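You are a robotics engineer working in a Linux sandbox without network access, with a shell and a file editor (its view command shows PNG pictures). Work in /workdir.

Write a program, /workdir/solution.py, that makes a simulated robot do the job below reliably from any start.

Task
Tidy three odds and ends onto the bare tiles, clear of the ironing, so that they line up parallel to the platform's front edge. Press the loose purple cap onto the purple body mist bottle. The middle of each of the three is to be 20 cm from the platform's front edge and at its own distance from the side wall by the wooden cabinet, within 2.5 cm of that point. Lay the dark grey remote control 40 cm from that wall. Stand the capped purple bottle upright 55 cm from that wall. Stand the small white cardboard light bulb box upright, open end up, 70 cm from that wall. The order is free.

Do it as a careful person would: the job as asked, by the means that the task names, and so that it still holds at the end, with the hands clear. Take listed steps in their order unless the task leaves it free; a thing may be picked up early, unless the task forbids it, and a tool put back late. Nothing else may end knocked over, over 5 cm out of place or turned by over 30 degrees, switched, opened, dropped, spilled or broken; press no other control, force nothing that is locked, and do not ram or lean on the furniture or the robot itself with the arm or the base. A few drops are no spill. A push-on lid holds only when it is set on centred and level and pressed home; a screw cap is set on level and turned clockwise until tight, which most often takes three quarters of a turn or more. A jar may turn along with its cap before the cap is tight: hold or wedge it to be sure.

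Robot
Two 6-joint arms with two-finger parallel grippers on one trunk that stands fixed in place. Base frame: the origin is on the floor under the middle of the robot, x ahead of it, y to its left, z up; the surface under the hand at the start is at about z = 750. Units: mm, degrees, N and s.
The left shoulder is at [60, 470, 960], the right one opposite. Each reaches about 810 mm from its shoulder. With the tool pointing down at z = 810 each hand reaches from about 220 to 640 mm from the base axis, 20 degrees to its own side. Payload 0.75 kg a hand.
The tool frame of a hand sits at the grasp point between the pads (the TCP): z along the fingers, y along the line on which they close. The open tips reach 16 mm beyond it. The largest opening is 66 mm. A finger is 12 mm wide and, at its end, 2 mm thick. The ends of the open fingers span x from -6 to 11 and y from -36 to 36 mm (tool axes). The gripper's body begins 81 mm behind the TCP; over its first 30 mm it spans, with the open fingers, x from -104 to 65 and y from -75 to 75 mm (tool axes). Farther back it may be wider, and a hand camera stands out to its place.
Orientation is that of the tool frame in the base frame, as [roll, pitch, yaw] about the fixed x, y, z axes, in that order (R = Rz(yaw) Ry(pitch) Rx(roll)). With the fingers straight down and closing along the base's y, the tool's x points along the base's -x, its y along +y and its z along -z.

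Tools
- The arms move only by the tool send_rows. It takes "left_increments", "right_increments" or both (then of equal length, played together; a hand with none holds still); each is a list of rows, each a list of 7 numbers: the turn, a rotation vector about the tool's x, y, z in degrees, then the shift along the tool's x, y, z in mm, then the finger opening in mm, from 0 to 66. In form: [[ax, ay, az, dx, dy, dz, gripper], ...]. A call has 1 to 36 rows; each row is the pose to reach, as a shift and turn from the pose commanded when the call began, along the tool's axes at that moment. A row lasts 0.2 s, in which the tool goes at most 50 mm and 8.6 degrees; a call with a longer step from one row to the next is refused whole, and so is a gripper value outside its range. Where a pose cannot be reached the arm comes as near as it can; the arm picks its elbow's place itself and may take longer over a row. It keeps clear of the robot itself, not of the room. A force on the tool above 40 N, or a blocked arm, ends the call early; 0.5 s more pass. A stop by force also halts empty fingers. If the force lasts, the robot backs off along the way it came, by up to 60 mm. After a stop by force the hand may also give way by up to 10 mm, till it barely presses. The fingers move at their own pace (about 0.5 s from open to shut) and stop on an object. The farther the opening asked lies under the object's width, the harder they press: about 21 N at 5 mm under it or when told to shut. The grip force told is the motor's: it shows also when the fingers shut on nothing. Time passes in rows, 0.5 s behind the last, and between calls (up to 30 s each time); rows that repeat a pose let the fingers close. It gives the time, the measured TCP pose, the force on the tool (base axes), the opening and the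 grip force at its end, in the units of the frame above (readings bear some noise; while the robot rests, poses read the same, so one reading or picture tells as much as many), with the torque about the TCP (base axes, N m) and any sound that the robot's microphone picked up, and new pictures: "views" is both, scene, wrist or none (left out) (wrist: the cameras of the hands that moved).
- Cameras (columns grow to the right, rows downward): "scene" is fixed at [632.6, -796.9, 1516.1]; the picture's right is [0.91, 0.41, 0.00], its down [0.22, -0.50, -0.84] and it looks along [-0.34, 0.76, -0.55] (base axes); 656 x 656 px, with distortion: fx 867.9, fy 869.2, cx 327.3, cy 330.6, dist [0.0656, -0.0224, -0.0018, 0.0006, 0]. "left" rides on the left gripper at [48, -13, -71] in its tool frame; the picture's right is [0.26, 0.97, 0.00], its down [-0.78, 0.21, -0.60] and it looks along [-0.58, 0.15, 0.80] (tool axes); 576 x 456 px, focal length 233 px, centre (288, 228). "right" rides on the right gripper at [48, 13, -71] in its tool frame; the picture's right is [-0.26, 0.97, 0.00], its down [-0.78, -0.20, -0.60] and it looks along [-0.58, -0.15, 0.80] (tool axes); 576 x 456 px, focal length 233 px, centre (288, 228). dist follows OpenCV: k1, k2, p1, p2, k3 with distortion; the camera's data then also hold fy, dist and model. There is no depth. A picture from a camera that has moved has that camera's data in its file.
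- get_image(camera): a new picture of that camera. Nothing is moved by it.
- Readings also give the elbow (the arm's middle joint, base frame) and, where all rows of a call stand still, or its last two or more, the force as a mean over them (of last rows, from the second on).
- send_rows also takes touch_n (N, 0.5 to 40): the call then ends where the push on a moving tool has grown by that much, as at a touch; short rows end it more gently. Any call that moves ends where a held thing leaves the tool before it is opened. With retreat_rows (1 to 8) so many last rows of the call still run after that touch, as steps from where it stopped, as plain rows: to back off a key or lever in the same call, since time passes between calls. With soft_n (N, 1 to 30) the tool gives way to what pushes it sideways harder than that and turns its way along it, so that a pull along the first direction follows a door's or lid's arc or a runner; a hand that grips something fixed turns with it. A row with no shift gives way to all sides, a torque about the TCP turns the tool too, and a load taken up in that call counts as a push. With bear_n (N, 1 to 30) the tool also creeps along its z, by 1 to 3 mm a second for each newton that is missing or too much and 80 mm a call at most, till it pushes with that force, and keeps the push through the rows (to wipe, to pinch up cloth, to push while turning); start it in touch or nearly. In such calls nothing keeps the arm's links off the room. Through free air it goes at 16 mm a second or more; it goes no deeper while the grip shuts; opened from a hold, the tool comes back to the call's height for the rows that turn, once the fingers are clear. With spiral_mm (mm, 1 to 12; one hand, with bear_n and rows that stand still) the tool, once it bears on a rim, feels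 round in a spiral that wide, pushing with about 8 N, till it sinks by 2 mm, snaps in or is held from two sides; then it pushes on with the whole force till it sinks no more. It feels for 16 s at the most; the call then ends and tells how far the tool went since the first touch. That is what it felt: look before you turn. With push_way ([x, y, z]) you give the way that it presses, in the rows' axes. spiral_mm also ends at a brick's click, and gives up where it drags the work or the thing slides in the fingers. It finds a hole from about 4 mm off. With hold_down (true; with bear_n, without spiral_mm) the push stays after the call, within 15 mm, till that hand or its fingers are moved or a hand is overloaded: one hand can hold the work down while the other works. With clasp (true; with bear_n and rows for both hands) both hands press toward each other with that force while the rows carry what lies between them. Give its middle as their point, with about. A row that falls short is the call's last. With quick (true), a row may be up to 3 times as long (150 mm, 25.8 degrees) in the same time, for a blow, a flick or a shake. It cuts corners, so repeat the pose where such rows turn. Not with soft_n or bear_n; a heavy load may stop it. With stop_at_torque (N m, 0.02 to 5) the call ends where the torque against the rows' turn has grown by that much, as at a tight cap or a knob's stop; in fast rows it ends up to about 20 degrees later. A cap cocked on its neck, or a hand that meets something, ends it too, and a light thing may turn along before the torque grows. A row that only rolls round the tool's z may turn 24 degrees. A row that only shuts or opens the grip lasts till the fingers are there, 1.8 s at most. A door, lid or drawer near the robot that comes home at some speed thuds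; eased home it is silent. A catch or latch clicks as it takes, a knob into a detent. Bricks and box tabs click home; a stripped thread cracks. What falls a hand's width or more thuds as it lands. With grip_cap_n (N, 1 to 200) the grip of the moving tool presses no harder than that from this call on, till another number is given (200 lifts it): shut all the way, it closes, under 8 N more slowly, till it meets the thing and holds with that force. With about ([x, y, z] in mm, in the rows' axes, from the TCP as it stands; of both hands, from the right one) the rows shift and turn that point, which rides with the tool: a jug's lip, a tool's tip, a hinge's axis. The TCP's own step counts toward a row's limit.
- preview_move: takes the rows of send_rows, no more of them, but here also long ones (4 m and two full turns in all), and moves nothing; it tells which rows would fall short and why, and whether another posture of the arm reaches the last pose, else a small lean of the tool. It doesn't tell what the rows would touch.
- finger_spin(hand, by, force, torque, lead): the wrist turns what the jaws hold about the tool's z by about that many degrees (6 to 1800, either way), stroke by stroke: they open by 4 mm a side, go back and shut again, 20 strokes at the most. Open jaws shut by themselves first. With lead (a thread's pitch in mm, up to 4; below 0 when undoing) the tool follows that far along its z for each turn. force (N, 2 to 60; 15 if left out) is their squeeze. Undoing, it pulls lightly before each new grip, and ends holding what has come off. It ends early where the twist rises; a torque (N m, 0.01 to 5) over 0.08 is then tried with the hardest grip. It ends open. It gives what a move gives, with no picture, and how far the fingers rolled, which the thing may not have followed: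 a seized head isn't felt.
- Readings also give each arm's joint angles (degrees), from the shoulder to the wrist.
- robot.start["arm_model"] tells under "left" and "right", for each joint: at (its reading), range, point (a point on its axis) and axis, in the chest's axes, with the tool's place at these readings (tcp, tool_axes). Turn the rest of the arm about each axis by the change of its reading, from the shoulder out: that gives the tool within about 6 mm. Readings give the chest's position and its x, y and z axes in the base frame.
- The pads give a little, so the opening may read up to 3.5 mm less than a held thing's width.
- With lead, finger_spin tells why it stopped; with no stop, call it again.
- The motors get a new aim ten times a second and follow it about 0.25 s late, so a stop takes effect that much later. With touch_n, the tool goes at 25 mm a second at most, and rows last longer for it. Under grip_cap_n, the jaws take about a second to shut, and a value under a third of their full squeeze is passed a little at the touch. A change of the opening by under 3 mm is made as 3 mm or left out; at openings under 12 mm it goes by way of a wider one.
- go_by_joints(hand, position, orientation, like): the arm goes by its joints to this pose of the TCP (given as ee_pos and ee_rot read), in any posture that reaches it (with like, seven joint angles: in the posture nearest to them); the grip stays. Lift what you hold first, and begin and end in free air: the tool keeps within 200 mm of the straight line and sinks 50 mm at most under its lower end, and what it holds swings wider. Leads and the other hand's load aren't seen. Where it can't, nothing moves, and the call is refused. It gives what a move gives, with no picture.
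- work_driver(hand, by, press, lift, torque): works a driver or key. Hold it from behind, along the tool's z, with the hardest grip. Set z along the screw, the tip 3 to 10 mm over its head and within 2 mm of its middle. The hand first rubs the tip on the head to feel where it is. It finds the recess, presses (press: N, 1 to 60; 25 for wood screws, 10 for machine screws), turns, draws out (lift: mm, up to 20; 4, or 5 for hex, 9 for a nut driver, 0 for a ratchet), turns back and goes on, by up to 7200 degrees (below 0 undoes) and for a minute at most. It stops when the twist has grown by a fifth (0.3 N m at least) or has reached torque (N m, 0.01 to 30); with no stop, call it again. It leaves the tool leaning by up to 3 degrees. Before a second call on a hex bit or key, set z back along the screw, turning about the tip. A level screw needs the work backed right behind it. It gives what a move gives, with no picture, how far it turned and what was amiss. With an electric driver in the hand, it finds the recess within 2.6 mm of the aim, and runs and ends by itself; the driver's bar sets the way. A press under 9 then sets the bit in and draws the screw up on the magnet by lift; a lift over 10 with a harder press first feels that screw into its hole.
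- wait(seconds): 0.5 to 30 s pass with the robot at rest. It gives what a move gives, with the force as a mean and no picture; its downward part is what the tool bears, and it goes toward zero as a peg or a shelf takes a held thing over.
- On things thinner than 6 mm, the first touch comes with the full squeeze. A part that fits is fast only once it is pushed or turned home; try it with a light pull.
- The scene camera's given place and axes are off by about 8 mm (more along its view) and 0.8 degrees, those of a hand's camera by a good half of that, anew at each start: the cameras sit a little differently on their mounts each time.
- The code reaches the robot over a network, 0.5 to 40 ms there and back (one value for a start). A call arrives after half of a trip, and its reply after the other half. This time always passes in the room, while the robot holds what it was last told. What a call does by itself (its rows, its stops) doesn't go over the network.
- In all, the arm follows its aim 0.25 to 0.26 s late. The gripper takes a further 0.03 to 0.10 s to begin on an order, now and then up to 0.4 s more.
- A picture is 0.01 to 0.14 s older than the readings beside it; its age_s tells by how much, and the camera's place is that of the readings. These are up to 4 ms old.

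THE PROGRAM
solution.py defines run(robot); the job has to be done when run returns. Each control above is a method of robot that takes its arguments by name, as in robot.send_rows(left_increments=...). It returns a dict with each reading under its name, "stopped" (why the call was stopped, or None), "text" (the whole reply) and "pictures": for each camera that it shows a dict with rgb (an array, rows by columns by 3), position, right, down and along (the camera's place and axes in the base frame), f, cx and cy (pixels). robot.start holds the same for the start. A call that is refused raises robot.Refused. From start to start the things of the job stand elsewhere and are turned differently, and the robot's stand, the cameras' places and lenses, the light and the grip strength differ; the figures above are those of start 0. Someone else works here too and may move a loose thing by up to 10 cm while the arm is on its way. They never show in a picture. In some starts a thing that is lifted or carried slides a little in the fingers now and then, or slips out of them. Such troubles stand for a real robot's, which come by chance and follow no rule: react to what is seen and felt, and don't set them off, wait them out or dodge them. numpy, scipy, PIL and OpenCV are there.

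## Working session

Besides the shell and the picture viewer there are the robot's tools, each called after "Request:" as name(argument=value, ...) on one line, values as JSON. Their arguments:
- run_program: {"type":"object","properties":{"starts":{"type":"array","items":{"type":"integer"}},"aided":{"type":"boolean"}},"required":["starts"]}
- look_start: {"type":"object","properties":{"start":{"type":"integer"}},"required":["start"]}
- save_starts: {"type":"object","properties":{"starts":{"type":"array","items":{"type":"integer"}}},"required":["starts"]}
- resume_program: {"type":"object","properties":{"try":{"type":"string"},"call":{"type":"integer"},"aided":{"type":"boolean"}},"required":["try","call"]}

Start 0 reads:
clock: 0.0
left_ee_pos: [405.5, 311.9, 1018.0]
left_ee_rot: [179.6, -0.6, 179.9]
left_force: [-0.5, -0.2, -0.3]
left_torque: [0.01, -0.02, 0.0]
left_grip_width: 66.1
left_grip_force: 0.0
left_joint angles: [24.6, 4.8, 0.0, 92.1, -0.1, 83.9, 24.5]
left_elbow: [137.0, 434.7, 1254.2]
right_ee_pos: [287.7, -38.1, 1068.3]
right_ee_rot: [-179.4, -0.3, -179.9]
right_force: [0.5, -0.3, -0.3]
right_torque: [0.01, -0.02, -0.01]
right_grip_width: 66.1
right_grip_force: 0.0
right_joint angles: [62.2, 29.9, 0.0, 45.1, 0.0, 105.7, 62.1]
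right_elbow: [154.2, -292.1, 1190.1]
chest position: [-0.1, 0.1, 960.0]
chest axes: [[1.0, 0.0, 0.0], [0.0, 1.0, 0.0], [0.0, 0.0, 1.0]]
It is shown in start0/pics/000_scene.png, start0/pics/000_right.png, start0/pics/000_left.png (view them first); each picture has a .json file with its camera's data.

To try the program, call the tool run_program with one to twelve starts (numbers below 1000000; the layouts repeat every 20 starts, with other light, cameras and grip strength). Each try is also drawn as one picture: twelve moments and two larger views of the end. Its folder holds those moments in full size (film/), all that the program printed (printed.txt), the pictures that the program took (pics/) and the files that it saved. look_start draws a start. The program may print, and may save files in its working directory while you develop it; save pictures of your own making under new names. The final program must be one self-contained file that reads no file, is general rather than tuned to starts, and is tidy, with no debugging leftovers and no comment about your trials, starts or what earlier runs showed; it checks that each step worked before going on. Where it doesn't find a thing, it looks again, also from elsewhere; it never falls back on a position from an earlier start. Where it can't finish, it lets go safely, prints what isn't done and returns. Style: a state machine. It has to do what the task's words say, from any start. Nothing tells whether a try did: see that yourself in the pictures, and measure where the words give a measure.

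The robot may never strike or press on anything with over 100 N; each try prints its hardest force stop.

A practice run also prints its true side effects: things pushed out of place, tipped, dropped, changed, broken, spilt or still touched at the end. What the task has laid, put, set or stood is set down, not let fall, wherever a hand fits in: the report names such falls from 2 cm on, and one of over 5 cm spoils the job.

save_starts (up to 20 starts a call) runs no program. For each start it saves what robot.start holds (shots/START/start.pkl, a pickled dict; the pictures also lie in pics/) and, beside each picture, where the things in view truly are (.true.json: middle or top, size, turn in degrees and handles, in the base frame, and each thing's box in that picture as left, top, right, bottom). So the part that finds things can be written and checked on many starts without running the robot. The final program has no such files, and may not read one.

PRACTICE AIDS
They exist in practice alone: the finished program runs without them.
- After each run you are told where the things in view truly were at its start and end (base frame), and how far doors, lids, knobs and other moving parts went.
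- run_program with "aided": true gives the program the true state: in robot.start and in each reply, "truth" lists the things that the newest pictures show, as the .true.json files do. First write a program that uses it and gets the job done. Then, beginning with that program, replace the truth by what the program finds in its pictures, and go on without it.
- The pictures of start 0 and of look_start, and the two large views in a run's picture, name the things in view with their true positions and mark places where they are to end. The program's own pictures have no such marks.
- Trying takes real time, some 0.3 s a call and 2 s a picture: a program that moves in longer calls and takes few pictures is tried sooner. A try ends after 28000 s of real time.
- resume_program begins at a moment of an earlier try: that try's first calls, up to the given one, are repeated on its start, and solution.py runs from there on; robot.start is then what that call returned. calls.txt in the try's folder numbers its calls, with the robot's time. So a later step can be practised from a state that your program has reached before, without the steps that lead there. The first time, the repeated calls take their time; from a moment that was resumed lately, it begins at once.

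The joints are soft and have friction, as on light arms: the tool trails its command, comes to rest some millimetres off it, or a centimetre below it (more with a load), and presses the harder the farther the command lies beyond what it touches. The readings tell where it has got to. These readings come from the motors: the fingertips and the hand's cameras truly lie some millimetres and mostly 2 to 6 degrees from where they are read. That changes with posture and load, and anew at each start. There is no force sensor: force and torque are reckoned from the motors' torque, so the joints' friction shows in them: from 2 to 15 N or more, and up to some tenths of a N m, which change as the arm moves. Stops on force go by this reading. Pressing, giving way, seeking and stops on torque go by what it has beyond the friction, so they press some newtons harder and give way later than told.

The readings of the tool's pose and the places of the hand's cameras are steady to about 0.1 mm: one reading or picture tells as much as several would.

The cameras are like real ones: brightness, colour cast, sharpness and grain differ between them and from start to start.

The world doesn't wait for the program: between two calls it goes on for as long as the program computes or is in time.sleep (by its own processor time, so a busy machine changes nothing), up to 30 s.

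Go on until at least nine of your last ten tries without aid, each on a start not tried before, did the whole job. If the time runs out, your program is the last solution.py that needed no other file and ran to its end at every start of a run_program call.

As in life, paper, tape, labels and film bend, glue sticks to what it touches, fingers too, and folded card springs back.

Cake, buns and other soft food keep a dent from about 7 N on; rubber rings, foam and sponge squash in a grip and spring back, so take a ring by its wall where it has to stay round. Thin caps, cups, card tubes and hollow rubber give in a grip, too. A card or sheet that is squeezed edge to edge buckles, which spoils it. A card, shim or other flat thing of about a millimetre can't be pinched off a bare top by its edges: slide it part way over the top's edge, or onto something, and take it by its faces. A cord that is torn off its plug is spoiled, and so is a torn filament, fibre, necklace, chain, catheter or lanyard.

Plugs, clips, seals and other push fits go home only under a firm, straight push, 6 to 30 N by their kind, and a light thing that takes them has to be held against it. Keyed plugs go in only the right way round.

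```bash
cd /workdir; ls -laR . | head -50; cat start0/pics/*.json; nproc; free -g; python3 -c "import cv2, scipy, numpy; print(cv2.__version__, scipy.__version__, numpy.__version__)"; python3 --version; pip list 2>/dev/null
```

```text
.:
total 16
drwxr-xr-x  4 agent agent 4096 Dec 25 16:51 .
drwxr-xr-x 22 root  root  4096 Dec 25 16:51 ..
drwxr-xr-x  2 agent agent 4096 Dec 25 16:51 pics
drwxr-xr-x  3 agent agent 4096 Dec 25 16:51 start0

./pics:
total 8
drwxr-xr-x 2 agent agent 4096 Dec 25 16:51 .
drwxr-xr-x 4 agent agent 4096 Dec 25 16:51 ..

./start0:
total 12
drwxr-xr-x 3 agent agent 4096 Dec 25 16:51 .
drwxr-xr-x 4 agent agent 4096 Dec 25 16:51 ..
drwxr-xr-x 2 agent agent 4096 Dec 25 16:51 pics

./start0/pics:
total 1316
drwxr-xr-x 2 agent agent   4096 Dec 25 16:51 .
drwxr-xr-x 3 agent agent   4096 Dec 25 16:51 ..
-rw-r--r-- 1 agent agent    195 Jan  1  1970 000_left.json
-rw-r--r-- 1 agent agent 382442 Jan  1  1970 000_left.png
-rw-r--r-- 1 agent agent    198 Jan  1  1970 000_right.json
-rw-r--r-- 1 agent agent 338226 Jan  1  1970 000_right.png
-rw-r--r-- 1 agent agent    275 Jan  1  1970 000_scene.json
-rw-r--r-- 1 agent agent 601515 Jan  1  1970 000_scene.png
{"position": [358.3, 300.1, 1089.7], "right": [-0.2545, 0.967, 0.0101], "down": [0.7828, 0.1999, 0.5893], "along": [0.5678, 0.1578, -0.8079], "f": 232.6, "cx": 288.0, "cy": 228.0, "age_s": 0.019}{"position": [239.8, -25.3, 1139.1], "right": [0.2533, 0.9673, -0.0122], "down": [0.7801, -0.1968, 0.5939], "along": [0.5721, -0.1599, -0.8045], "f": 232.6, "cx": 288.0, "cy": 228.0, "age_s": 0.014}{"position": [632.6, -796.9, 1516.1], "right": [0.9133, 0.4073, 0.0], "down": [0.2229, -0.4999, -0.8369], "along": [-0.3409, 0.7644, -0.5473], "f": 867.9, "cx": 327.3, "cy": 330.6, "fy": 869.2, "dist": [0.0656, -0.0224, -0.0018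, 0.0006, 0], "model": "radial", "age_s": 0.041}2
               total        used        free      shared  buff/cache   available
Mem:               3           0           3           0           0           3
Swap:              0           0           0
4.12.0 1.16.1 2.3.5
Python 3.13.15
```

View /workdir/start0/pics/000_scene.png

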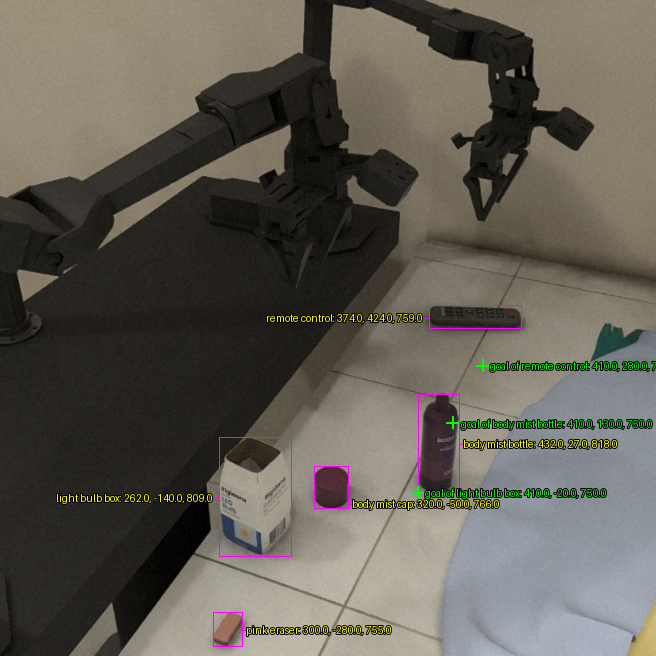

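View /workdir/start0/pics/000_right.png

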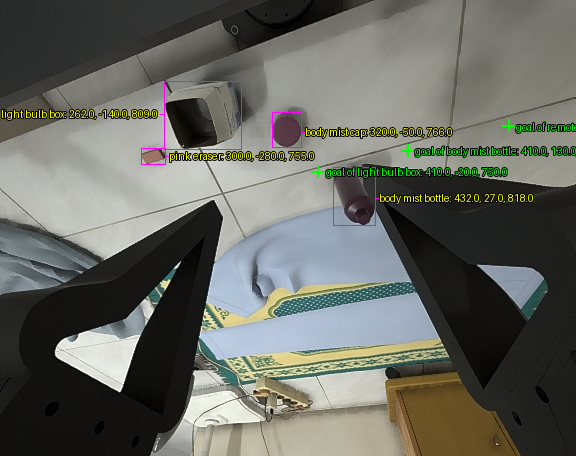

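View /workdir/start0/pics/000_left.png

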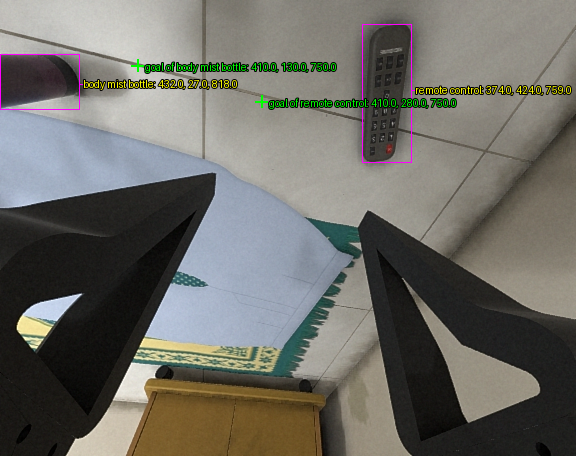

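Request:
save_starts(starts=[0,1,2,3,4,5,6,7,8,9,10,11,12,13,14,15,16,17,18,19])

```text
shots/0: start.pkl, pics/000_scene.true.json, pics/000_right.true.json, pics/000_left.true.json
shots/1: start.pkl, pics/000_scene.true.json, pics/000_right.true.json, pics/000_left.true.json
shots/2: start.pkl, pics/000_scene.true.json, pics/000_right.true.json, pics/000_left.true.json
shots/3: start.pkl, pics/000_scene.true.json, pics/000_right.true.json, pics/000_left.true.json
shots/4: start.pkl, pics/000_scene.true.json, pics/000_right.true.json, pics/000_left.true.json
shots/5: start.pkl, pics/000_scene.true.json, pics/000_right.true.json, pics/000_left.true.json
shots/6: start.pkl, pics/000_scene.true.json, pics/000_right.true.json, pics/000_left.true.json
shots/7: start.pkl, pics/000_scene.true.json, pics/000_right.true.json, pics/000_left.true.json
shots/8: start.pkl, pics/000_scene.true.json, pics/000_right.true.json, pics/000_left.true.json
shots/9: start.pkl, pics/000_scene.true.json, pics/000_right.true.json, pics/000_left.true.json
shots/10: start.pkl, pics/000_scene.true.json, pics/000_right.true.json, pics/000_left.true.json
shots/11: start.pkl, pics/000_scene.true.json, pics/000_right.true.json, pics/000_left.true.json
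shots/12: start.pkl, pics/000_scene.true.json, pics/000_right.true.json, pics/000_left.true.json
shots/13: start.pkl, pics/000_scene.true.json, pics/000_right.true.json, pics/000_left.true.json
shots/14: start.pkl, pics/000_scene.true.json, pics/000_right.true.json, pics/000_left.true.json
shots/15: start.pkl, pics/000_scene.true.json, pics/000_right.true.json, pics/000_left.true.json
shots/16: start.pkl, pics/000_scene.true.json, pics/000_right.true.json, pics/000_left.true.json
shots/17: start.pkl, pics/000_scene.true.json, pics/000_right.true.json, pics/000_left.true.json
shots/18: start.pkl, pics/000_scene.true.json, pics/000_right.true.json, pics/000_left.true.json
shots/19: start.pkl, pics/000_scene.true.json, pics/000_right.true.json, pics/000_left.true.json
```

```bash
cd /workdir; ls -R shots/0; for f in shots/0/pics/*.true.json; do echo $f; cat $f; echo; done; python3 -c "
import pickle
s=pickle.load(open('shots/0/start.pkl','rb'))
for k,v in s.items():
    if k=='pictures':
        for c,p in v.items(): print(c,{a:(b if a!='rgb' else (b.shape,b.dtype)) for a,b in p.items()})
    else: print(k,':',v)
"
```

```text
shots/0:
pics
start.pkl

shots/0/pics:
000_left.json
000_left.png
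000_left.true.json
000_right.json
000_right.png
000_right.true.json
000_scene.json
000_scene.png
000_scene.true.json
shots/0/pics/000_left.true.json
{"time_s": 0.0, "things": [{"name": "body mist bottle", "centre": [432.0, 27.0, 818.0], "size": [43.0, 43.0, 136.0], "yaw": 69.0, "tilt": 0, "foot_top_z": [750.0, 886.0], "box": [0, 54, 79, 109]}, {"name": "remote control", "centre": [374.0, 424.0, 759.0], "size": [44.0, 150.0, 17.0], "yaw": -70.0, "tilt": 0, "foot_top_z": [750.0, 767.0], "box": [362, 24, 411, 162]}, {"name": "tiled platform", "top": [770.0, -70.0, 750.0], "size": [1440.0, 1100.0], "yaw": -90.0}, {"name": "light bulb box", "centre": [262.0, -140.0, 809.0], "size": [62.0, 62.0, 118.0], "yaw": 170.0, "tilt": 0, "foot_top_z": [750.0, 868.0]}, {"name": "body mist cap", "centre": [320.0, -50.0, 766.0], "size": [43.0, 43.0, 32.0], "yaw": -90.0, "tilt": 0, "foot_top_z": [750.0, 782.0]}, {"name": "pink eraser", "centre": [300.0, -280.0, 755.0], "size": [36.0, 18.0, 10.0], "yaw": -90.0, "tilt": 0, "foot_top_z": [750.0, 760.0]}]}
shots/0/pics/000_right.true.json
{"time_s": 0.0, "things": [{"name": "body mist bottle", "centre": [432.0, 27.0, 818.0], "size": [43.0, 43.0, 136.0], "yaw": 69.0, "tilt": 0, "foot_top_z": [750.0, 886.0], "box": [333, 167, 375, 225]}, {"name": "remote control", "centre": [374.0, 424.0, 759.0], "size": [44.0, 150.0, 17.0], "yaw": -70.0, "tilt": 0, "foot_top_z": [750.0, 767.0]}, {"name": "tiled platform", "top": [770.0, -70.0, 750.0], "size": [1440.0, 1100.0], "yaw": -90.0}, {"name": "light bulb box", "centre": [262.0, -140.0, 809.0], "size": [62.0, 62.0, 118.0], "yaw": 170.0, "tilt": 0, "foot_top_z": [750.0, 868.0], "box": [164, 81, 241, 149]}, {"name": "body mist cap", "centre": [320.0, -50.0, 766.0], "size": [43.0, 43.0, 32.0], "yaw": -90.0,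 "tilt": 0, "foot_top_z": [750.0, 782.0], "box": [272, 112, 301, 147]}, {"name": "pink eraser", "centre": [300.0, -280.0, 755.0], "size": [36.0, 18.0, 10.0], "yaw": -90.0, "tilt": 0, "foot_top_z": [750.0, 760.0], "box": [141, 148, 165, 164]}]}
shots/0/pics/000_scene.true.json
{"time_s": 0.0, "things": [{"name": "body mist bottle", "centre": [432.0, 27.0, 818.0], "size": [43.0, 43.0, 136.0], "yaw": 69.0, "tilt": 0, "foot_top_z": [750.0, 886.0], "box": [418, 394, 459, 493]}, {"name": "remote control", "centre": [374.0, 424.0, 759.0], "size": [44.0, 150.0, 17.0], "yaw": -70.0, "tilt": 0, "foot_top_z": [750.0, 767.0], "box": [429, 305, 521, 328]}, {"name": "tiled platform", "top": [770.0, -70.0, 750.0], "size": [1440.0, 1100.0], "yaw": -90.0}, {"name": "light bulb box", "centre": [262.0, -140.0, 809.0], "size": [62.0, 62.0, 118.0], "yaw": 170.0, "tilt": 0, "foot_top_z": [750.0, 868.0], "box": [219, 437, 291, 556]}, {"name": "body mist cap", "centre": [320.0, -50.0, 766.0], "size": [43.0, 43.0, 32.0], "yaw": -90.0, "tilt": 0, "foot_top_z": [750.0, 782.0], "box": [314, 466, 348, 508]}, {"name": "pink eraser", "centre": [300.0, -280.0, 755.0], "size": [36.0, 18.0, 10.0], "yaw": -90.0, "tilt": 0, "foot_top_z": [750.0, 760.0], "box": [213, 612, 242, 646]}]}
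stopped : None
text : clock: 0.0
left_ee_pos: [405.5, 311.9, 1018.0]
left_ee_rot: [179.6, -0.6, 179.9]
left_force: [-0.5, -0.2, -0.3]
left_torque: [0.01, -0.02, 0.0]
left_grip_width: 66.1
left_grip_force: 0.0
left_joint angles: [24.6, 4.8, 0.0, 92.1, -0.1, 83.9, 24.5]
left_elbow: [137.0, 434.7, 1254.2]
right_ee_pos: [287.7, -38.1, 1068.3]
right_ee_rot: [-179.4, -0.3, -179.9]
right_force: [0.5, -0.3, -0.3]
right_torque: [0.01, -0.02, -0.01]
right_grip_width: 66.1
right_grip_force: 0.0
right_joint angles: [62.2, 29.9, 0.0, 45.1, 0.0, 105.7, 62.1]
right_elbow: [154.2, -292.1, 1190.1]
chest position: [-0.1, 0.1, 960.0]
chest axes: [[1.0, 0.0, 0.0], [0.0, 1.0, 0.0], [0.0, 0.0, 1.0]]
clock : 0.0
left_ee_pos : [405.5, 311.9, 1018.0]
left_ee_rot : [179.6, -0.6, 179.9]
left_force : [-0.5, -0.2, -0.3]
left_torque : [0.01, -0.02, 0.0]
left_grip_width : 66.1
left_grip_force : 0.0
left_joint angles : [24.6, 4.8, 0.0, 92.1, -0.1, 83.9, 24.5]
left_elbow : [137.0, 434.7, 1254.2]
right_ee_pos : [287.7, -38.1, 1068.3]
right_ee_rot : [-179.4, -0.3, -179.9]
right_force : [0.5, -0.3, -0.3]
right_torque : [0.01, -0.02, -0.01]
right_grip_width : 66.1
right_grip_force : 0.0
right_joint angles : [62.2, 29.9, 0.0, 45.1, 0.0, 105.7, 62.1]
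right_elbow : [154.2, -292.1, 1190.1]
chest position : [-0.1, 0.1, 960.0]
chest axes : [[1.0, 0.0, 0.0], [0.0, 1.0, 0.0], [0.0, 0.0, 1.0]]
scene {'position': array([ 632.6, -796.9, 1516.1]), 'right': array([0.9133, 0.4073, 0.    ]), 'down': array([ 0.2229, -0.4999, -0.8369]), 'along': array([-0.3409,  0.7644, -0.5473]), 'f': 867.9, 'cx': 327.3, 'cy': 330.6, 'fy': 869.2, 'dist': array([ 0.0656, -0.0224, -0.0018,  0.0006,  0.    ]), 'model': 'radial', 'age_s': 0.041, 'rgb': ((656, 656, 3), dtype('uint8'))}
right {'position': array([ 239.8,  -25.3, 1139.1]), 'right': array([ 0.2533,  0.9673, -0.0122]), 'down': array([ 0.7801, -0.1968,  0.5939]), 'along': array([ 0.5721, -0.1599, -0.8045]), 'f': 232.6, 'cx': 288.0, 'cy': 228.0, 'age_s': 0.014, 'rgb': ((456, 576, 3), dtype('uint8'))}
left {'position': array([ 358.3,  300.1, 1089.7]), 'right': array([-0.2545,  0.967 ,  0.0101]), 'down': array([0.7828, 0.1999, 0.5893]), 'along': array([ 0.5678,  0.1578, -0.8079]), 'f': 232.6, 'cx': 288.0, 'cy': 228.0, 'age_s': 0.019, 'rgb': ((456, 576, 3), dtype('uint8'))}
arm_model : {'left': {'at': [24.63, 4.83, 0.0, 92.08, -0.09, 83.86, 24.47], 'range': [[-175.0, 175.0], [-104.0, 70.0], [0.0, 0.0], [2.0, 178.0], [-175.0, 175.0], [-105.0, 126.0], [-175.0, 175.0]], 'point': [[60.0, 470.0, -48.0], [60.0, 470.0, 0.0], [60.0, 470.0, 0.0], [136.9, 434.7, 293.9], [317.4, 352.0, 269.8], [407.6, 310.6, 257.8], [406.4, 311.4, 153.1]], 'axis': [[0.0, 0.0, -1.0], [0.4167, 0.909, 0.0], [0.0, 0.0, 0.0], [0.4167, 0.909, 0.0], [-0.9024, 0.4137, 0.1204], [0.4169, 0.909, 0.0016], [0.0116, -0.0071, 0.9999]], 'slides': [False, False, False, False, False, False, False], 'tcp': [405.4, 312.0, 58.1], 'tool_axes': [[-0.9999, 0.002, 0.0108], [0.0021, 1.0, 0.007], [-0.0108, 0.0071, -0.9999]]}, 'right': {'at': [62.23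, 29.87, 0.0, 45.15, 0.04, 105.74, 62.08], 'range': [[-175.0, 175.0], [-104.0, 70.0], [0.0, 0.0], [2.0, 178.0], [-175.0, 175.0], [-105.0, 126.0], [-175.0, 175.0]], 'point': [[60.0, -470.0, -48.1], [60.0, -470.0, 0.0], [60.0, -470.0, 0.0], [153.7, -292.1, 230.5], [243.7, -121.2, 282.2], [288.7, -35.7, 308.1], [288.0, -36.9, 203.3]], 'axis': [[0.0, 0.0, 1.0], [-0.8848, 0.466, 0.0], [0.0, 0.0, 0.0], [-0.8848, 0.466, 0.0], [0.4502, 0.8547, 0.2585], [-0.8849, 0.4659, 0.0006], [-0.0067, -0.0113, -0.9999]], 'slides': [False, False, False, False, False, False, False], 'tcp': [287.5, -38.0, 108.3], 'tool_axes': [[-1.0, -0.0019, 0.0059], [-0.002, 0.9999, -0.0113], [-0.0059, -0.0113, -0.9999]]}}
```

```bash
cd /workdir; mkdir -p tmp; python3 -c "
import pickle,numpy as np,cv2
from PIL import Image
for g in range(2):
  ims=[]
  for i in range(g*10,g*10+10):
    s=pickle.load(open(f'shots/{i}/start.pkl','rb'))
    im=cv2.resize(s['pictures']['scene']['rgb'],(400,400),interpolation=cv2.INTER_AREA)
    cv2.putText(im,str(i),(5,25),0,0.8,(255,255,0),2)
    ims.append(im)
  ims+= [np.zeros_like(im)]*2
  Image.fromarray(np.vstack([np.hstack(ims[r*4:r*4+4]) for r in range(3)])).save(f'tmp/scenes{g}.png')
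"
```

```text
(no output)
```

View /workdir/tmp/scenes0.png

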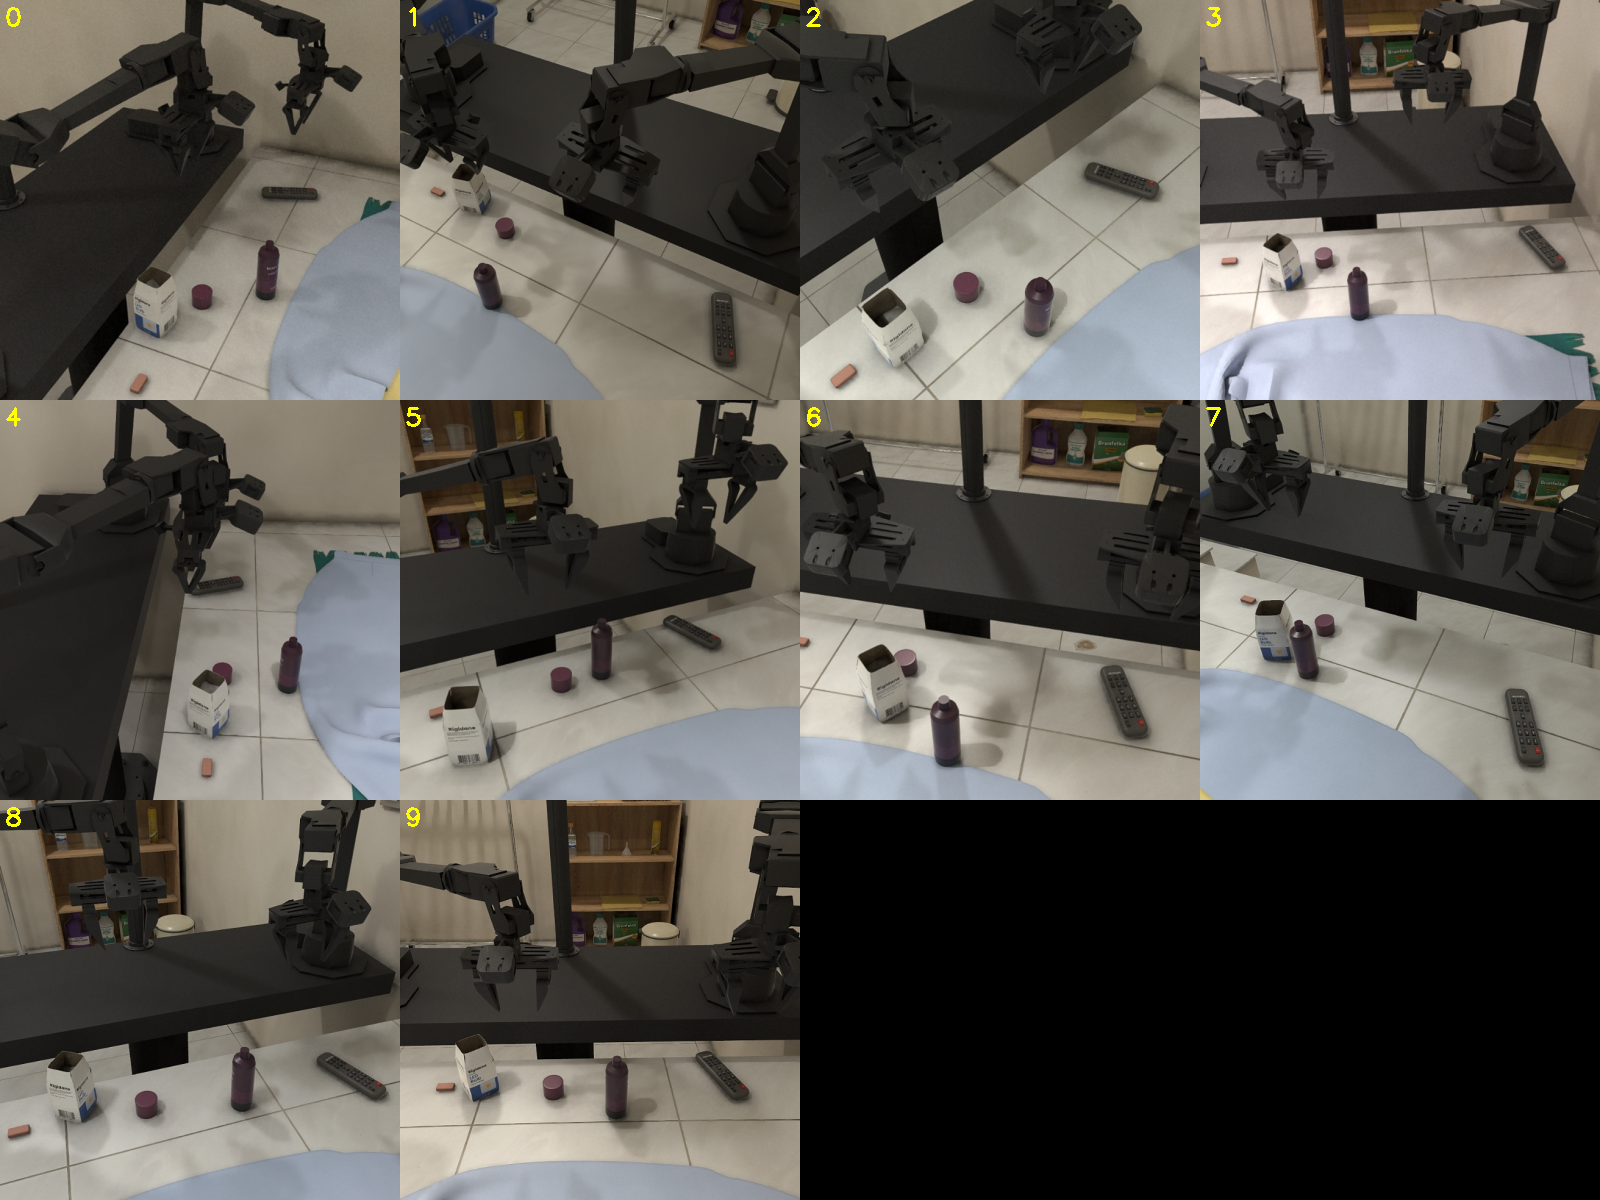

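View /workdir/tmp/scenes1.png

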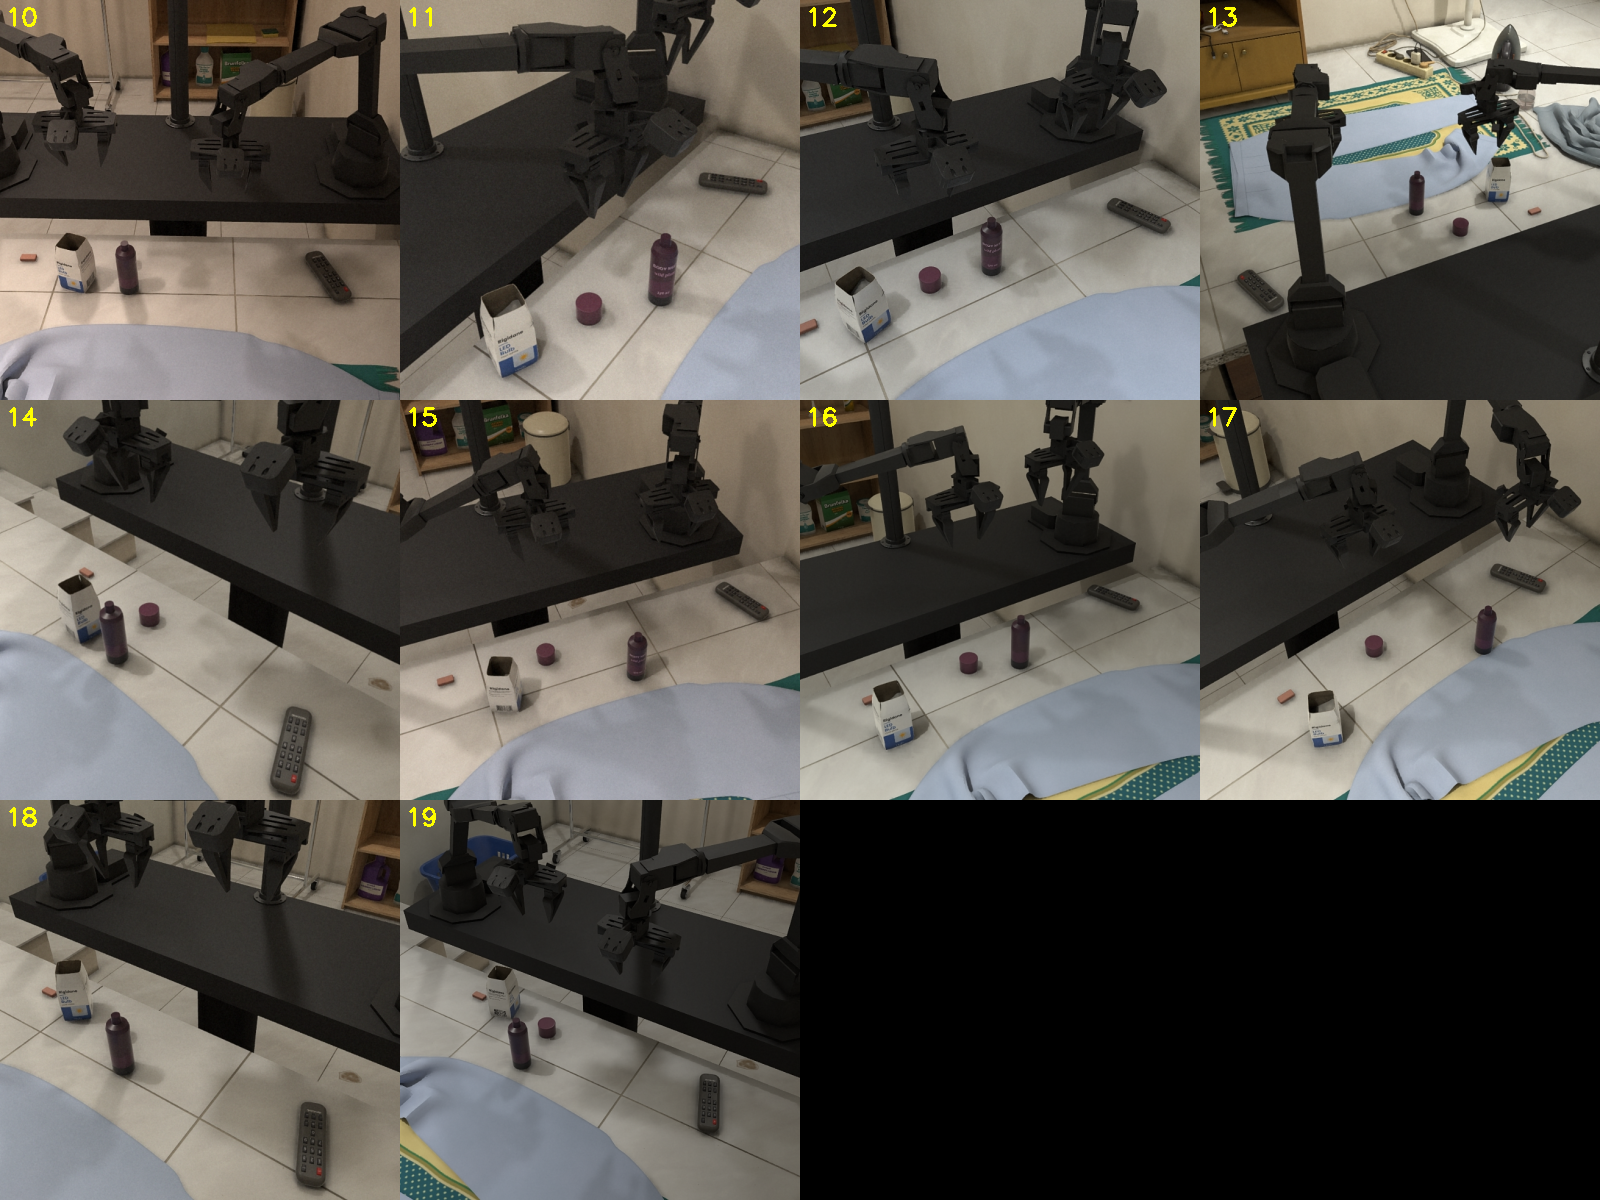

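```bash
cd /workdir; python3 -c "
import pickle,json,numpy as np
for i in range(20):
    s=pickle.load(open(f'shots/{i}/start.pkl','rb'))
    T={}
    for c in ['scene','left','right']:
        for t in json.load(open(f'shots/{i}/pics/000_{c}.true.json'))['things']:
            T.setdefault(t['name'],t).setdefault('seen','')
            if 'box' in t: T[t['name']]['seen']+=c[0]
    print(i,'cam',s['pictures']['scene']['position'],s['pictures']['scene']['along'],s['pictures']['scene']['f'],'L',s['left_ee_pos'],'R',s['right_ee_pos'], s['chest position'])
    for n,t in sorted(T.items()): print('    ',n,t.get('centre',t.get('top')),t['size'],t['yaw'],t.get('tilt'),t['seen'])
"
```

```text
0 cam [ 632.6 -796.9 1516.1] [-0.3409  0.7644 -0.5473] 867.9 L [405.5, 311.9, 1018.0] R [287.7, -38.1, 1068.3] [-0.1, 0.1, 960.0]
     body mist bottle [432.0, 27.0, 818.0] [43.0, 43.0, 136.0] 69.0 0 slr
     body mist cap [320.0, -50.0, 766.0] [43.0, 43.0, 32.0] -90.0 0 sr
     light bulb box [262.0, -140.0, 809.0] [62.0, 62.0, 118.0] 170.0 0 sr
     pink eraser [300.0, -280.0, 755.0] [36.0, 18.0, 10.0] -90.0 0 sr
     remote control [374.0, 424.0, 759.0] [44.0, 150.0, 17.0] -70.0 0 sl
     tiled platform [770.0, -70.0, 750.0] [1440.0, 1100.0] -90.0 None 
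1 cam [ 761.6  432.1 1608.9] [-0.5534 -0.2876 -0.7817] 700.5 L [347.4, 233.4, 1083.2] R [343.4, -84.1, 990.8] [-0.1, 0.1, 960.0]
     body mist bottle [480.0, 33.0, 819.0] [43.0, 43.0, 136.0] -4.0 3 s
     body mist cap [320.0, -50.0, 766.0] [43.0, 43.0, 32.0] -90.0 0 slr
     light bulb box [285.0, -168.0, 809.0] [62.0, 62.0, 118.0] -167.0 0 sr
     pink eraser [300.0, -280.0, 755.0] [36.0, 18.0, 10.0] -90.0 0 sr
     remote control [310.0, 486.0, 759.0] [44.0, 150.0, 17.0] -70.0 0 sl
     tiled platform [770.0, -70.0, 750.0] [1440.0, 1100.0] -90.0 None 
2 cam [ 730.8 -353.7 1508.1] [-0.4644  0.4473 -0.7644] 811.0 L [320.9, 150.0, 1044.2] R [321.1, -149.7, 1013.3] [0.0, 0.0, 960.0]
     body mist bottle [495.0, -59.0, 818.0] [43.0, 43.0, 136.0] 131.0 0 sr
     body mist cap [370.0, -100.0, 766.0] [43.0, 43.0, 32.0] -90.0 0 slr
     light bulb box [365.0, -240.0, 809.0] [62.0, 62.0, 118.0] 1.0 0 sr
     pink eraser [350.0, -330.0, 755.0] [36.0, 18.0, 10.0] -90.0 0 sr
     remote control [397.0, 292.0, 759.0] [44.0, 150.0, 17.0] -70.0 0 sl
     tiled platform [820.0, -120.0, 750.0] [1440.0, 1100.0] -90.0 None 
3 cam [1220.3   73.4 1695.4] [-0.7559  0.0576 -0.6521] 867.9 L [287.2, 207.0, 1121.4] R [345.8, -72.1, 990.9] [0.0, 0.2, 960.0]
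     body mist bottle [480.0, 34.0, 819.0] [43.0, 43.0, 136.0] -122.0 3 sr
     body mist cap [320.0, -50.0, 766.0] [43.0, 43.0, 32.0] -90.0 0 slr
     light bulb box [366.0, -140.0, 809.0] [62.0, 62.0, 118.0] 144.0 0 slr
     pink eraser [300.0, -280.0, 755.0] [36.0, 18.0, 10.0] -90.0 0 sr
     remote control [320.0, 485.0, 759.0] [44.0, 150.0, 17.0] -70.0 0 sl
     tiled platform [770.0, -70.0, 750.0] [1440.0, 1100.0] -90.0 None 
4 cam [ 383.7 -913.  1592.3] [-0.0565  0.7969 -0.6014] 867.9 L [335.2, 113.3, 991.2] R [314.3, -164.0, 1066.3] [0.1, -0.0, 960.0]
     body mist bottle [510.0, -113.0, 818.0] [43.0, 43.0, 136.0] -108.0 0 sr
     body mist cap [370.0, -100.0, 766.0] [43.0, 43.0, 32.0] -90.0 0 slr
     light bulb box [347.0, -225.0, 809.0] [62.0, 62.0, 118.0] 59.0 0 slr
     pink eraser [350.0, -330.0, 755.0] [36.0, 18.0, 10.0] -90.0 0 sr
     remote control [342.0, 243.0, 759.0] [44.0, 150.0, 17.0] -70.0 0 slr
     tiled platform [820.0, -120.0, 750.0] [1440.0, 1100.0] -90.0 None 
5 cam [ 921.6 -190.2 1328.2] [-0.7793  0.3422 -0.5249] 677.8 L [363.6, 276.2, 1080.3] R [352.8, -23.6, 1011.3] [-0.1, 0.0, 960.0]
     body mist bottle [319.0, 88.0, 818.0] [43.0, 43.0, 136.0] -137.0 0 slr
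     body mist cap [320.0, 0.0, 766.0] [43.0, 43.0, 32.0] -90.0 0 slr
     light bulb box [408.0, -188.0, 809.0] [62.0, 62.0, 118.0] -19.0 0 sr
     pink eraser [300.0, -230.0, 755.0] [36.0, 18.0, 10.0] -90.0 0 sr
     remote control [274.0, 343.0, 759.0] [44.0, 150.0, 17.0] -70.0 0 sl
     tiled platform [770.0, -20.0, 750.0] [1440.0, 1100.0] -90.0 None 
6 cam [ 890.3  297.1 1459.4] [-0.7367 -0.1616 -0.6566] 813.0 L [364.4, 393.8, 1020.3] R [353.9, -10.0, 990.5] [0.1, -0.0, 960.1]
     body mist bottle [478.0, 130.0, 819.0] [43.0, 43.0, 136.0] -123.0 3 sl
     body mist cap [320.0, 0.0, 766.0] [43.0, 43.0, 32.0] -90.0 0 sr
     light bulb box [405.0, -4.0, 809.0] [62.0, 62.0, 118.0] -131.0 0 slr
     pink eraser [300.0, -230.0, 755.0] [36.0, 18.0, 10.0] -90.0 0 sr
     remote control [313.0, 401.0, 759.0] [44.0, 150.0, 17.0] -70.0 0 sl
     tiled platform [770.0, -20.0, 750.0] [1440.0, 1100.0] -90.0 None 
7 cam [ 946.5  418.5 1400.6] [-0.7085 -0.2959 -0.6407] 670.0 L [367.5, 328.2, 1014.2] R [346.7, -72.0, 1030.8] [-0.0, 0.1, 960.1]
     body mist bottle [491.0, 31.0, 818.0] [43.0, 43.0, 136.0] -36.0 0 slr
     body mist cap [370.0, 0.0, 766.0] [43.0, 43.0, 32.0] -90.0 0 sr
     light bulb box [461.0, -58.0, 809.0] [62.0, 62.0, 118.0] -66.0 0 sr
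     pink eraser [350.0, -230.0, 755.0] [36.0, 18.0, 10.0] -90.0 0 sr
     remote control [455.0, 456.0, 759.0] [44.0, 150.0, 17.0] -70.0 0 sl
     tiled platform [820.0, -20.0, 750.0] [1440.0, 1100.0] -90.0 None 
8 cam [ 958.2 -178.6 1366.3] [-0.8082  0.2514 -0.5326] 689.2 L [357.7, 216.5, 1025.0] R [273.4, -96.5, 1063.7] [0.2, -0.1, 960.0]
     body mist bottle [411.0, 79.0, 818.0] [43.0, 43.0, 136.0] -43.0 0 slr
     body mist cap [370.0, -100.0, 766.0] [43.0, 43.0, 32.0] -90.0 0 slr
     light bulb box [324.0, -229.0, 809.0] [62.0, 62.0, 118.0] 145.0 0 sr
     pink eraser [350.0, -330.0, 755.0] [36.0, 18.0, 10.0] -90.0 0 sr
     remote control [409.0, 323.0, 759.0] [44.0, 150.0, 17.0] -70.0 0 slr
     tiled platform [820.0, -120.0, 750.0] [1440.0, 1100.0] -90.0 None 
9 cam [ 942.6   82.9 1348.9] [-0.8521  0.0198 -0.5231] 646.9 L [422.5, 334.8, 1028.8] R [349.9, -48.6, 990.6] [-0.0, -0.0, 960.1]
     body mist bottle [374.0, 128.0, 818.0] [43.0, 43.0, 136.0] -152.0 0 slr
     body mist cap [320.0, 0.0, 766.0] [43.0, 43.0, 32.0] -90.0 0 sr
     light bulb box [302.0, -156.0, 809.0] [62.0, 62.0, 118.0] 125.0 0 sr
     pink eraser [300.0, -230.0, 755.0] [36.0, 18.0, 10.0] -90.0 0 s
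     remote control [279.0, 363.0, 759.0] [44.0, 150.0, 17.0] -70.0 0 sl
     tiled platform [770.0, -20.0, 750.0] [1440.0, 1100.0] -90.0 None 
10 cam [1181.2   84.1 1631. ] [-0.7863 -0.0211 -0.6174] 867.9 L [330.2, 128.7, 992.7] R [317.1, -158.0, 1041.7] [0.0, -0.1, 959.8]
     body mist bottle [386.0, -84.0, 818.0] [43.0, 43.0, 136.0] -141.0 0 slr
     body mist cap [320.0, -100.0, 766.0] [43.0, 43.0, 32.0] -90.0 0 lr
     light bulb box [368.0, -199.0, 809.0] [62.0, 62.0, 118.0] 72.0 0 slr
     pink eraser [300.0, -330.0, 755.0] [36.0, 18.0, 10.0] -90.0 0 sr
     remote control [342.0, 359.0, 759.0] [44.0, 150.0, 17.0] -70.0 0 sl
     tiled platform [770.0, -120.0, 750.0] [1440.0, 1100.0] -90.0 None 
11 cam [ 645.9 -521.  1373.4] [-0.4709  0.6586 -0.5869] 789.5 L [302.3, 185.6, 1088.7] R [342.3, -87.1, 990.8] [-0.2, -0.0, 960.1]
     body mist bottle [395.0, 2.0, 818.0] [43.0, 43.0, 136.0] 40.0 0 slr
     body mist cap [320.0, -100.0, 766.0] [43.0, 43.0, 32.0] -90.0 0 slr
     light bulb box [273.0, -229.0, 809.0] [62.0, 62.0, 118.0] 67.0 0 slr
     pink eraser [300.0, -330.0, 755.0] [36.0, 18.0, 10.0] -90.0 0 sr
     remote control [357.0, 390.0, 759.0] [44.0, 150.0, 17.0] -70.0 0 sl
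     tiled platform [770.0, -120.0, 750.0] [1440.0, 1100.0] -90.0 None 
12 cam [ 865.5 -277.5 1416.7] [-0.6686  0.3974 -0.6285] 700.7 L [358.9, 213.9, 1036.0] R [343.9, -82.7, 990.7] [-0.0, -0.1, 959.9]
     body mist bottle [343.0, 26.0, 818.0] [43.0, 43.0, 136.0] 67.0 0 slr
     body mist cap [320.0, -100.0, 766.0] [43.0, 43.0, 32.0] -90.0 0 slr
     light bulb box [347.0, -234.0, 809.0] [62.0, 62.0, 118.0] 111.0 0 sr
     pink eraser [300.0, -330.0, 755.0] [36.0, 18.0, 10.0] -90.0 0 sr
     remote control [375.0, 408.0, 759.0] [44.0, 150.0, 17.0] -70.0 0 sl
     tiled platform [770.0, -120.0, 750.0] [1440.0, 1100.0] -90.0 None 
13 cam [-589.1  604.2 1719.9] [ 0.7047 -0.3339 -0.626 ] 867.9 L [422.5, 348.4, 1030.9] R [346.7, -71.3, 991.1] [-0.0, -0.2, 960.1]
     body mist bottle [447.0, 69.0, 818.0] [43.0, 43.0, 136.0] 103.0 0 slr
     body mist cap [320.0, 0.0, 766.0] [43.0, 43.0, 32.0] -90.0 0 sr
     light bulb box [410.0, -175.0, 809.0] [62.0, 62.0, 118.0] -114.0 0 sr
     pink eraser [300.0, -230.0, 755.0] [36.0, 18.0, 10.0] -90.0 0 sr
     remote control [336.0, 540.0, 759.0] [44.0, 150.0, 17.0] -70.0 0 sl
     tiled platform [770.0, -20.0, 750.0] [1440.0, 1100.0] -90.0 None 
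14 cam [ 850.6  476.1 1393.3] [-0.5892 -0.4898 -0.6426] 724.3 L [346.6, 234.9, 1073.7] R [346.1, -75.9, 1033.3] [-0.0, 0.0, 959.9]
     body mist bottle [485.0, -24.0, 818.0] [43.0, 43.0, 136.0] -27.0 0 slr
     body mist cap [370.0, -50.0, 766.0] [43.0, 43.0, 32.0] -90.0 0 slr
     light bulb box [478.0, -131.0, 809.0] [62.0, 62.0, 118.0] -7.0 0 slr
     pink eraser [350.0, -280.0, 755.0] [36.0, 18.0, 10.0] -90.0 0 sr
     remote control [443.0, 337.0, 759.0] [44.0, 150.0, 17.0] -70.0 0 sl
     tiled platform [820.0, -70.0, 750.0] [1440.0, 1100.0] -90.0 None 
15 cam [1106.4 -155.9 1726.7] [-0.6602  0.2542 -0.7068] 867.9 L [346.6, 295.1, 1054.7] R [289.4, 11.2, 1041.6] [-0.1, -0.1, 960.0]
     body mist bottle [438.0, 176.0, 818.0] [43.0, 43.0, 136.0] 77.0 0 slr
     body mist cap [320.0, 0.0, 766.0] [43.0, 43.0, 32.0] -90.0 0 slr
     light bulb box [401.0, -114.0, 809.0] [62.0, 62.0, 118.0] -23.0 0 sr
     pink eraser [300.0, -230.0, 755.0] [36.0, 18.0, 10.0] -90.0 0 sr
     remote control [327.0, 520.0, 759.0] [44.0, 150.0, 17.0] -70.0 0 sl
     tiled platform [770.0, -20.0, 750.0] [1440.0, 1100.0] -90.0 None 
16 cam [1156.6 -495.5 1568.8] [-0.701   0.445  -0.5574] 867.9 L [297.2, 193.5, 1113.5] R [288.0, -33.9, 1069.3] [0.1, 0.2, 960.0]
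     body mist bottle [370.0, 59.0, 818.0] [43.0, 43.0, 136.0] -121.0 0 slr
     body mist cap [320.0, -50.0, 766.0] [43.0, 43.0, 32.0] -90.0 0 slr
     light bulb box [419.0, -275.0, 809.0] [62.0, 62.0, 118.0] 86.0 0 slr
     pink eraser [300.0, -280.0, 755.0] [36.0, 18.0, 10.0] -90.0 0 sr
     remote control [280.0, 432.0, 759.0] [44.0, 150.0, 17.0] -70.0 0 sl
     tiled platform [770.0, -70.0, 750.0] [1440.0, 1100.0] -90.0 None 
17 cam [ 973.1 -468.8 1757.2] [-0.5177  0.436  -0.7361] 867.9 L [428.0, 330.3, 1014.9] R [290.0, -3.0, 1033.9] [-0.1, 0.0, 959.9]
     body mist bottle [478.0, 203.0, 819.0] [43.0, 43.0, 136.0] -161.0 2 sl
     body mist cap [320.0, 0.0, 766.0] [43.0, 43.0, 32.0] -90.0 0 sr
     light bulb box [430.0, -210.0, 809.0] [62.0, 62.0, 118.0] 60.0 0 sr
     pink eraser [300.0, -230.0, 755.0] [36.0, 18.0, 10.0] -90.0 0 sr
     remote control [377.0, 442.0, 759.0] [44.0, 150.0, 17.0] -70.0 0 sl
     tiled platform [770.0, -20.0, 750.0] [1440.0, 1100.0] -90.0 None 
18 cam [ 855.1  467.9 1408. ] [-0.6386 -0.4287 -0.639 ] 732.5 L [303.9, 182.6, 1113.7] R [279.3, -76.9, 1059.8] [-0.0, -0.1, 960.1]
     body mist bottle [432.0, 14.0, 818.0] [43.0, 43.0, 136.0] -34.0 0 slr
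     body mist cap [370.0, -50.0, 766.0] [43.0, 43.0, 32.0] -90.0 0 lr
     light bulb box [359.0, -179.0, 809.0] [62.0, 62.0, 118.0] 131.0 0 slr
     pink eraser [350.0, -280.0, 755.0] [36.0, 18.0, 10.0] -90.0 0 sr
     remote control [391.0, 380.0, 759.0] [44.0, 150.0, 17.0] -70.0 0 sl
     tiled platform [820.0, -70.0, 750.0] [1440.0, 1100.0] -90.0 None 
19 cam [1059.9  591.9 1668.6] [-0.6589 -0.3715 -0.6541] 867.9 L [339.4, 244.2, 1039.5] R [288.6, -29.0, 1062.8] [-0.2, -0.1, 960.0]
     body mist bottle [433.0, 8.0, 818.0] [43.0, 43.0, 136.0] 17.0 0 slr
     body mist cap [320.0, 0.0, 766.0] [43.0, 43.0, 32.0] -90.0 0 slr
     light bulb box [306.0, -139.0, 809.0] [62.0, 62.0, 118.0] 14.0 0 sr
     pink eraser [300.0, -230.0, 755.0] [36.0, 18.0, 10.0] -90.0 0 sr
     remote control [328.0, 422.0, 759.0] [44.0, 150.0, 17.0] -70.0 0 sl
     tiled platform [770.0, -20.0, 750.0] [1440.0, 1100.0] -90.0 None 
```

Request:
look_start(start=2)

```text
clock: 0.0
left_ee_pos: [320.9, 150.0, 1044.2]
left_ee_rot: [179.5, -0.5, 179.9]
left_force: [0.6, -0.5, 0.0]
left_torque: [0.03, -0.01, 0.02]
left_grip_width: 66.0
left_grip_force: 0.0
left_joint angles: [50.8, 10.9, 0.0, 79.0, 0.1, 90.8, 50.7]
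left_elbow: [133.1, 381.1, 1243.1]
right_ee_pos: [321.1, -149.7, 1013.3]
right_ee_rot: [-179.6, -0.3, -179.9]
right_force: [1.0, 1.1, -0.8]
right_torque: [-0.02, 0.03, 0.01]
right_grip_width: 66.0
right_grip_force: 0.1
right_joint angles: [50.8, 11.2, 0.0, 84.5, 0.0, 84.9, 50.6]
right_elbow: [133.9, -380.0, 1243.0]
chest position: [0.0, 0.0, 960.0]
chest axes: [[1.0, 0.0, 0.0], [0.0, 1.0, 0.0], [0.0, 0.0, 1.0]]
pictures: runs/002_start2/pics/000_scene.png, runs/002_start2/pics/000_right.png, runs/002_start2/pics/000_left.png
```

Request:
look_start(start=13)

```text
clock: 0.0
left_ee_pos: [422.5, 348.4, 1030.9]
left_ee_rot: [179.7, -0.6, 179.9]
left_force: [0.1, -0.7, 0.8]
left_torque: [0.03, 0.05, 0.02]
left_grip_width: 65.9
left_grip_force: 0.0
left_joint angles: [18.6, 5.0, 0.0, 89.4, -0.1, 86.3, 18.5]
left_elbow: [141.0, 442.9, 1254.0]
right_ee_pos: [346.7, -71.3, 991.1]
right_ee_rot: [-179.4, -0.4, 180.0]
right_force: [0.7, -0.1, -0.2]
right_torque: [-0.06, 0.02, 0.0]
right_grip_width: 65.9
right_grip_force: 0.0
right_joint angles: [54.3, 28.1, 0.0, 63.1, 0.0, 89.6, 54.2]
right_elbow: [173.0, -313.0, 1197.0]
chest position: [-0.0, -0.2, 960.1]
chest axes: [[1.0, -0.0002, 0.0], [0.0002, 1.0, 0.0], [0.0, 0.0, 1.0]]
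pictures: runs/003_start13/pics/000_scene.png, runs/003_start13/pics/000_right.png, runs/003_start13/pics/000_left.png
```

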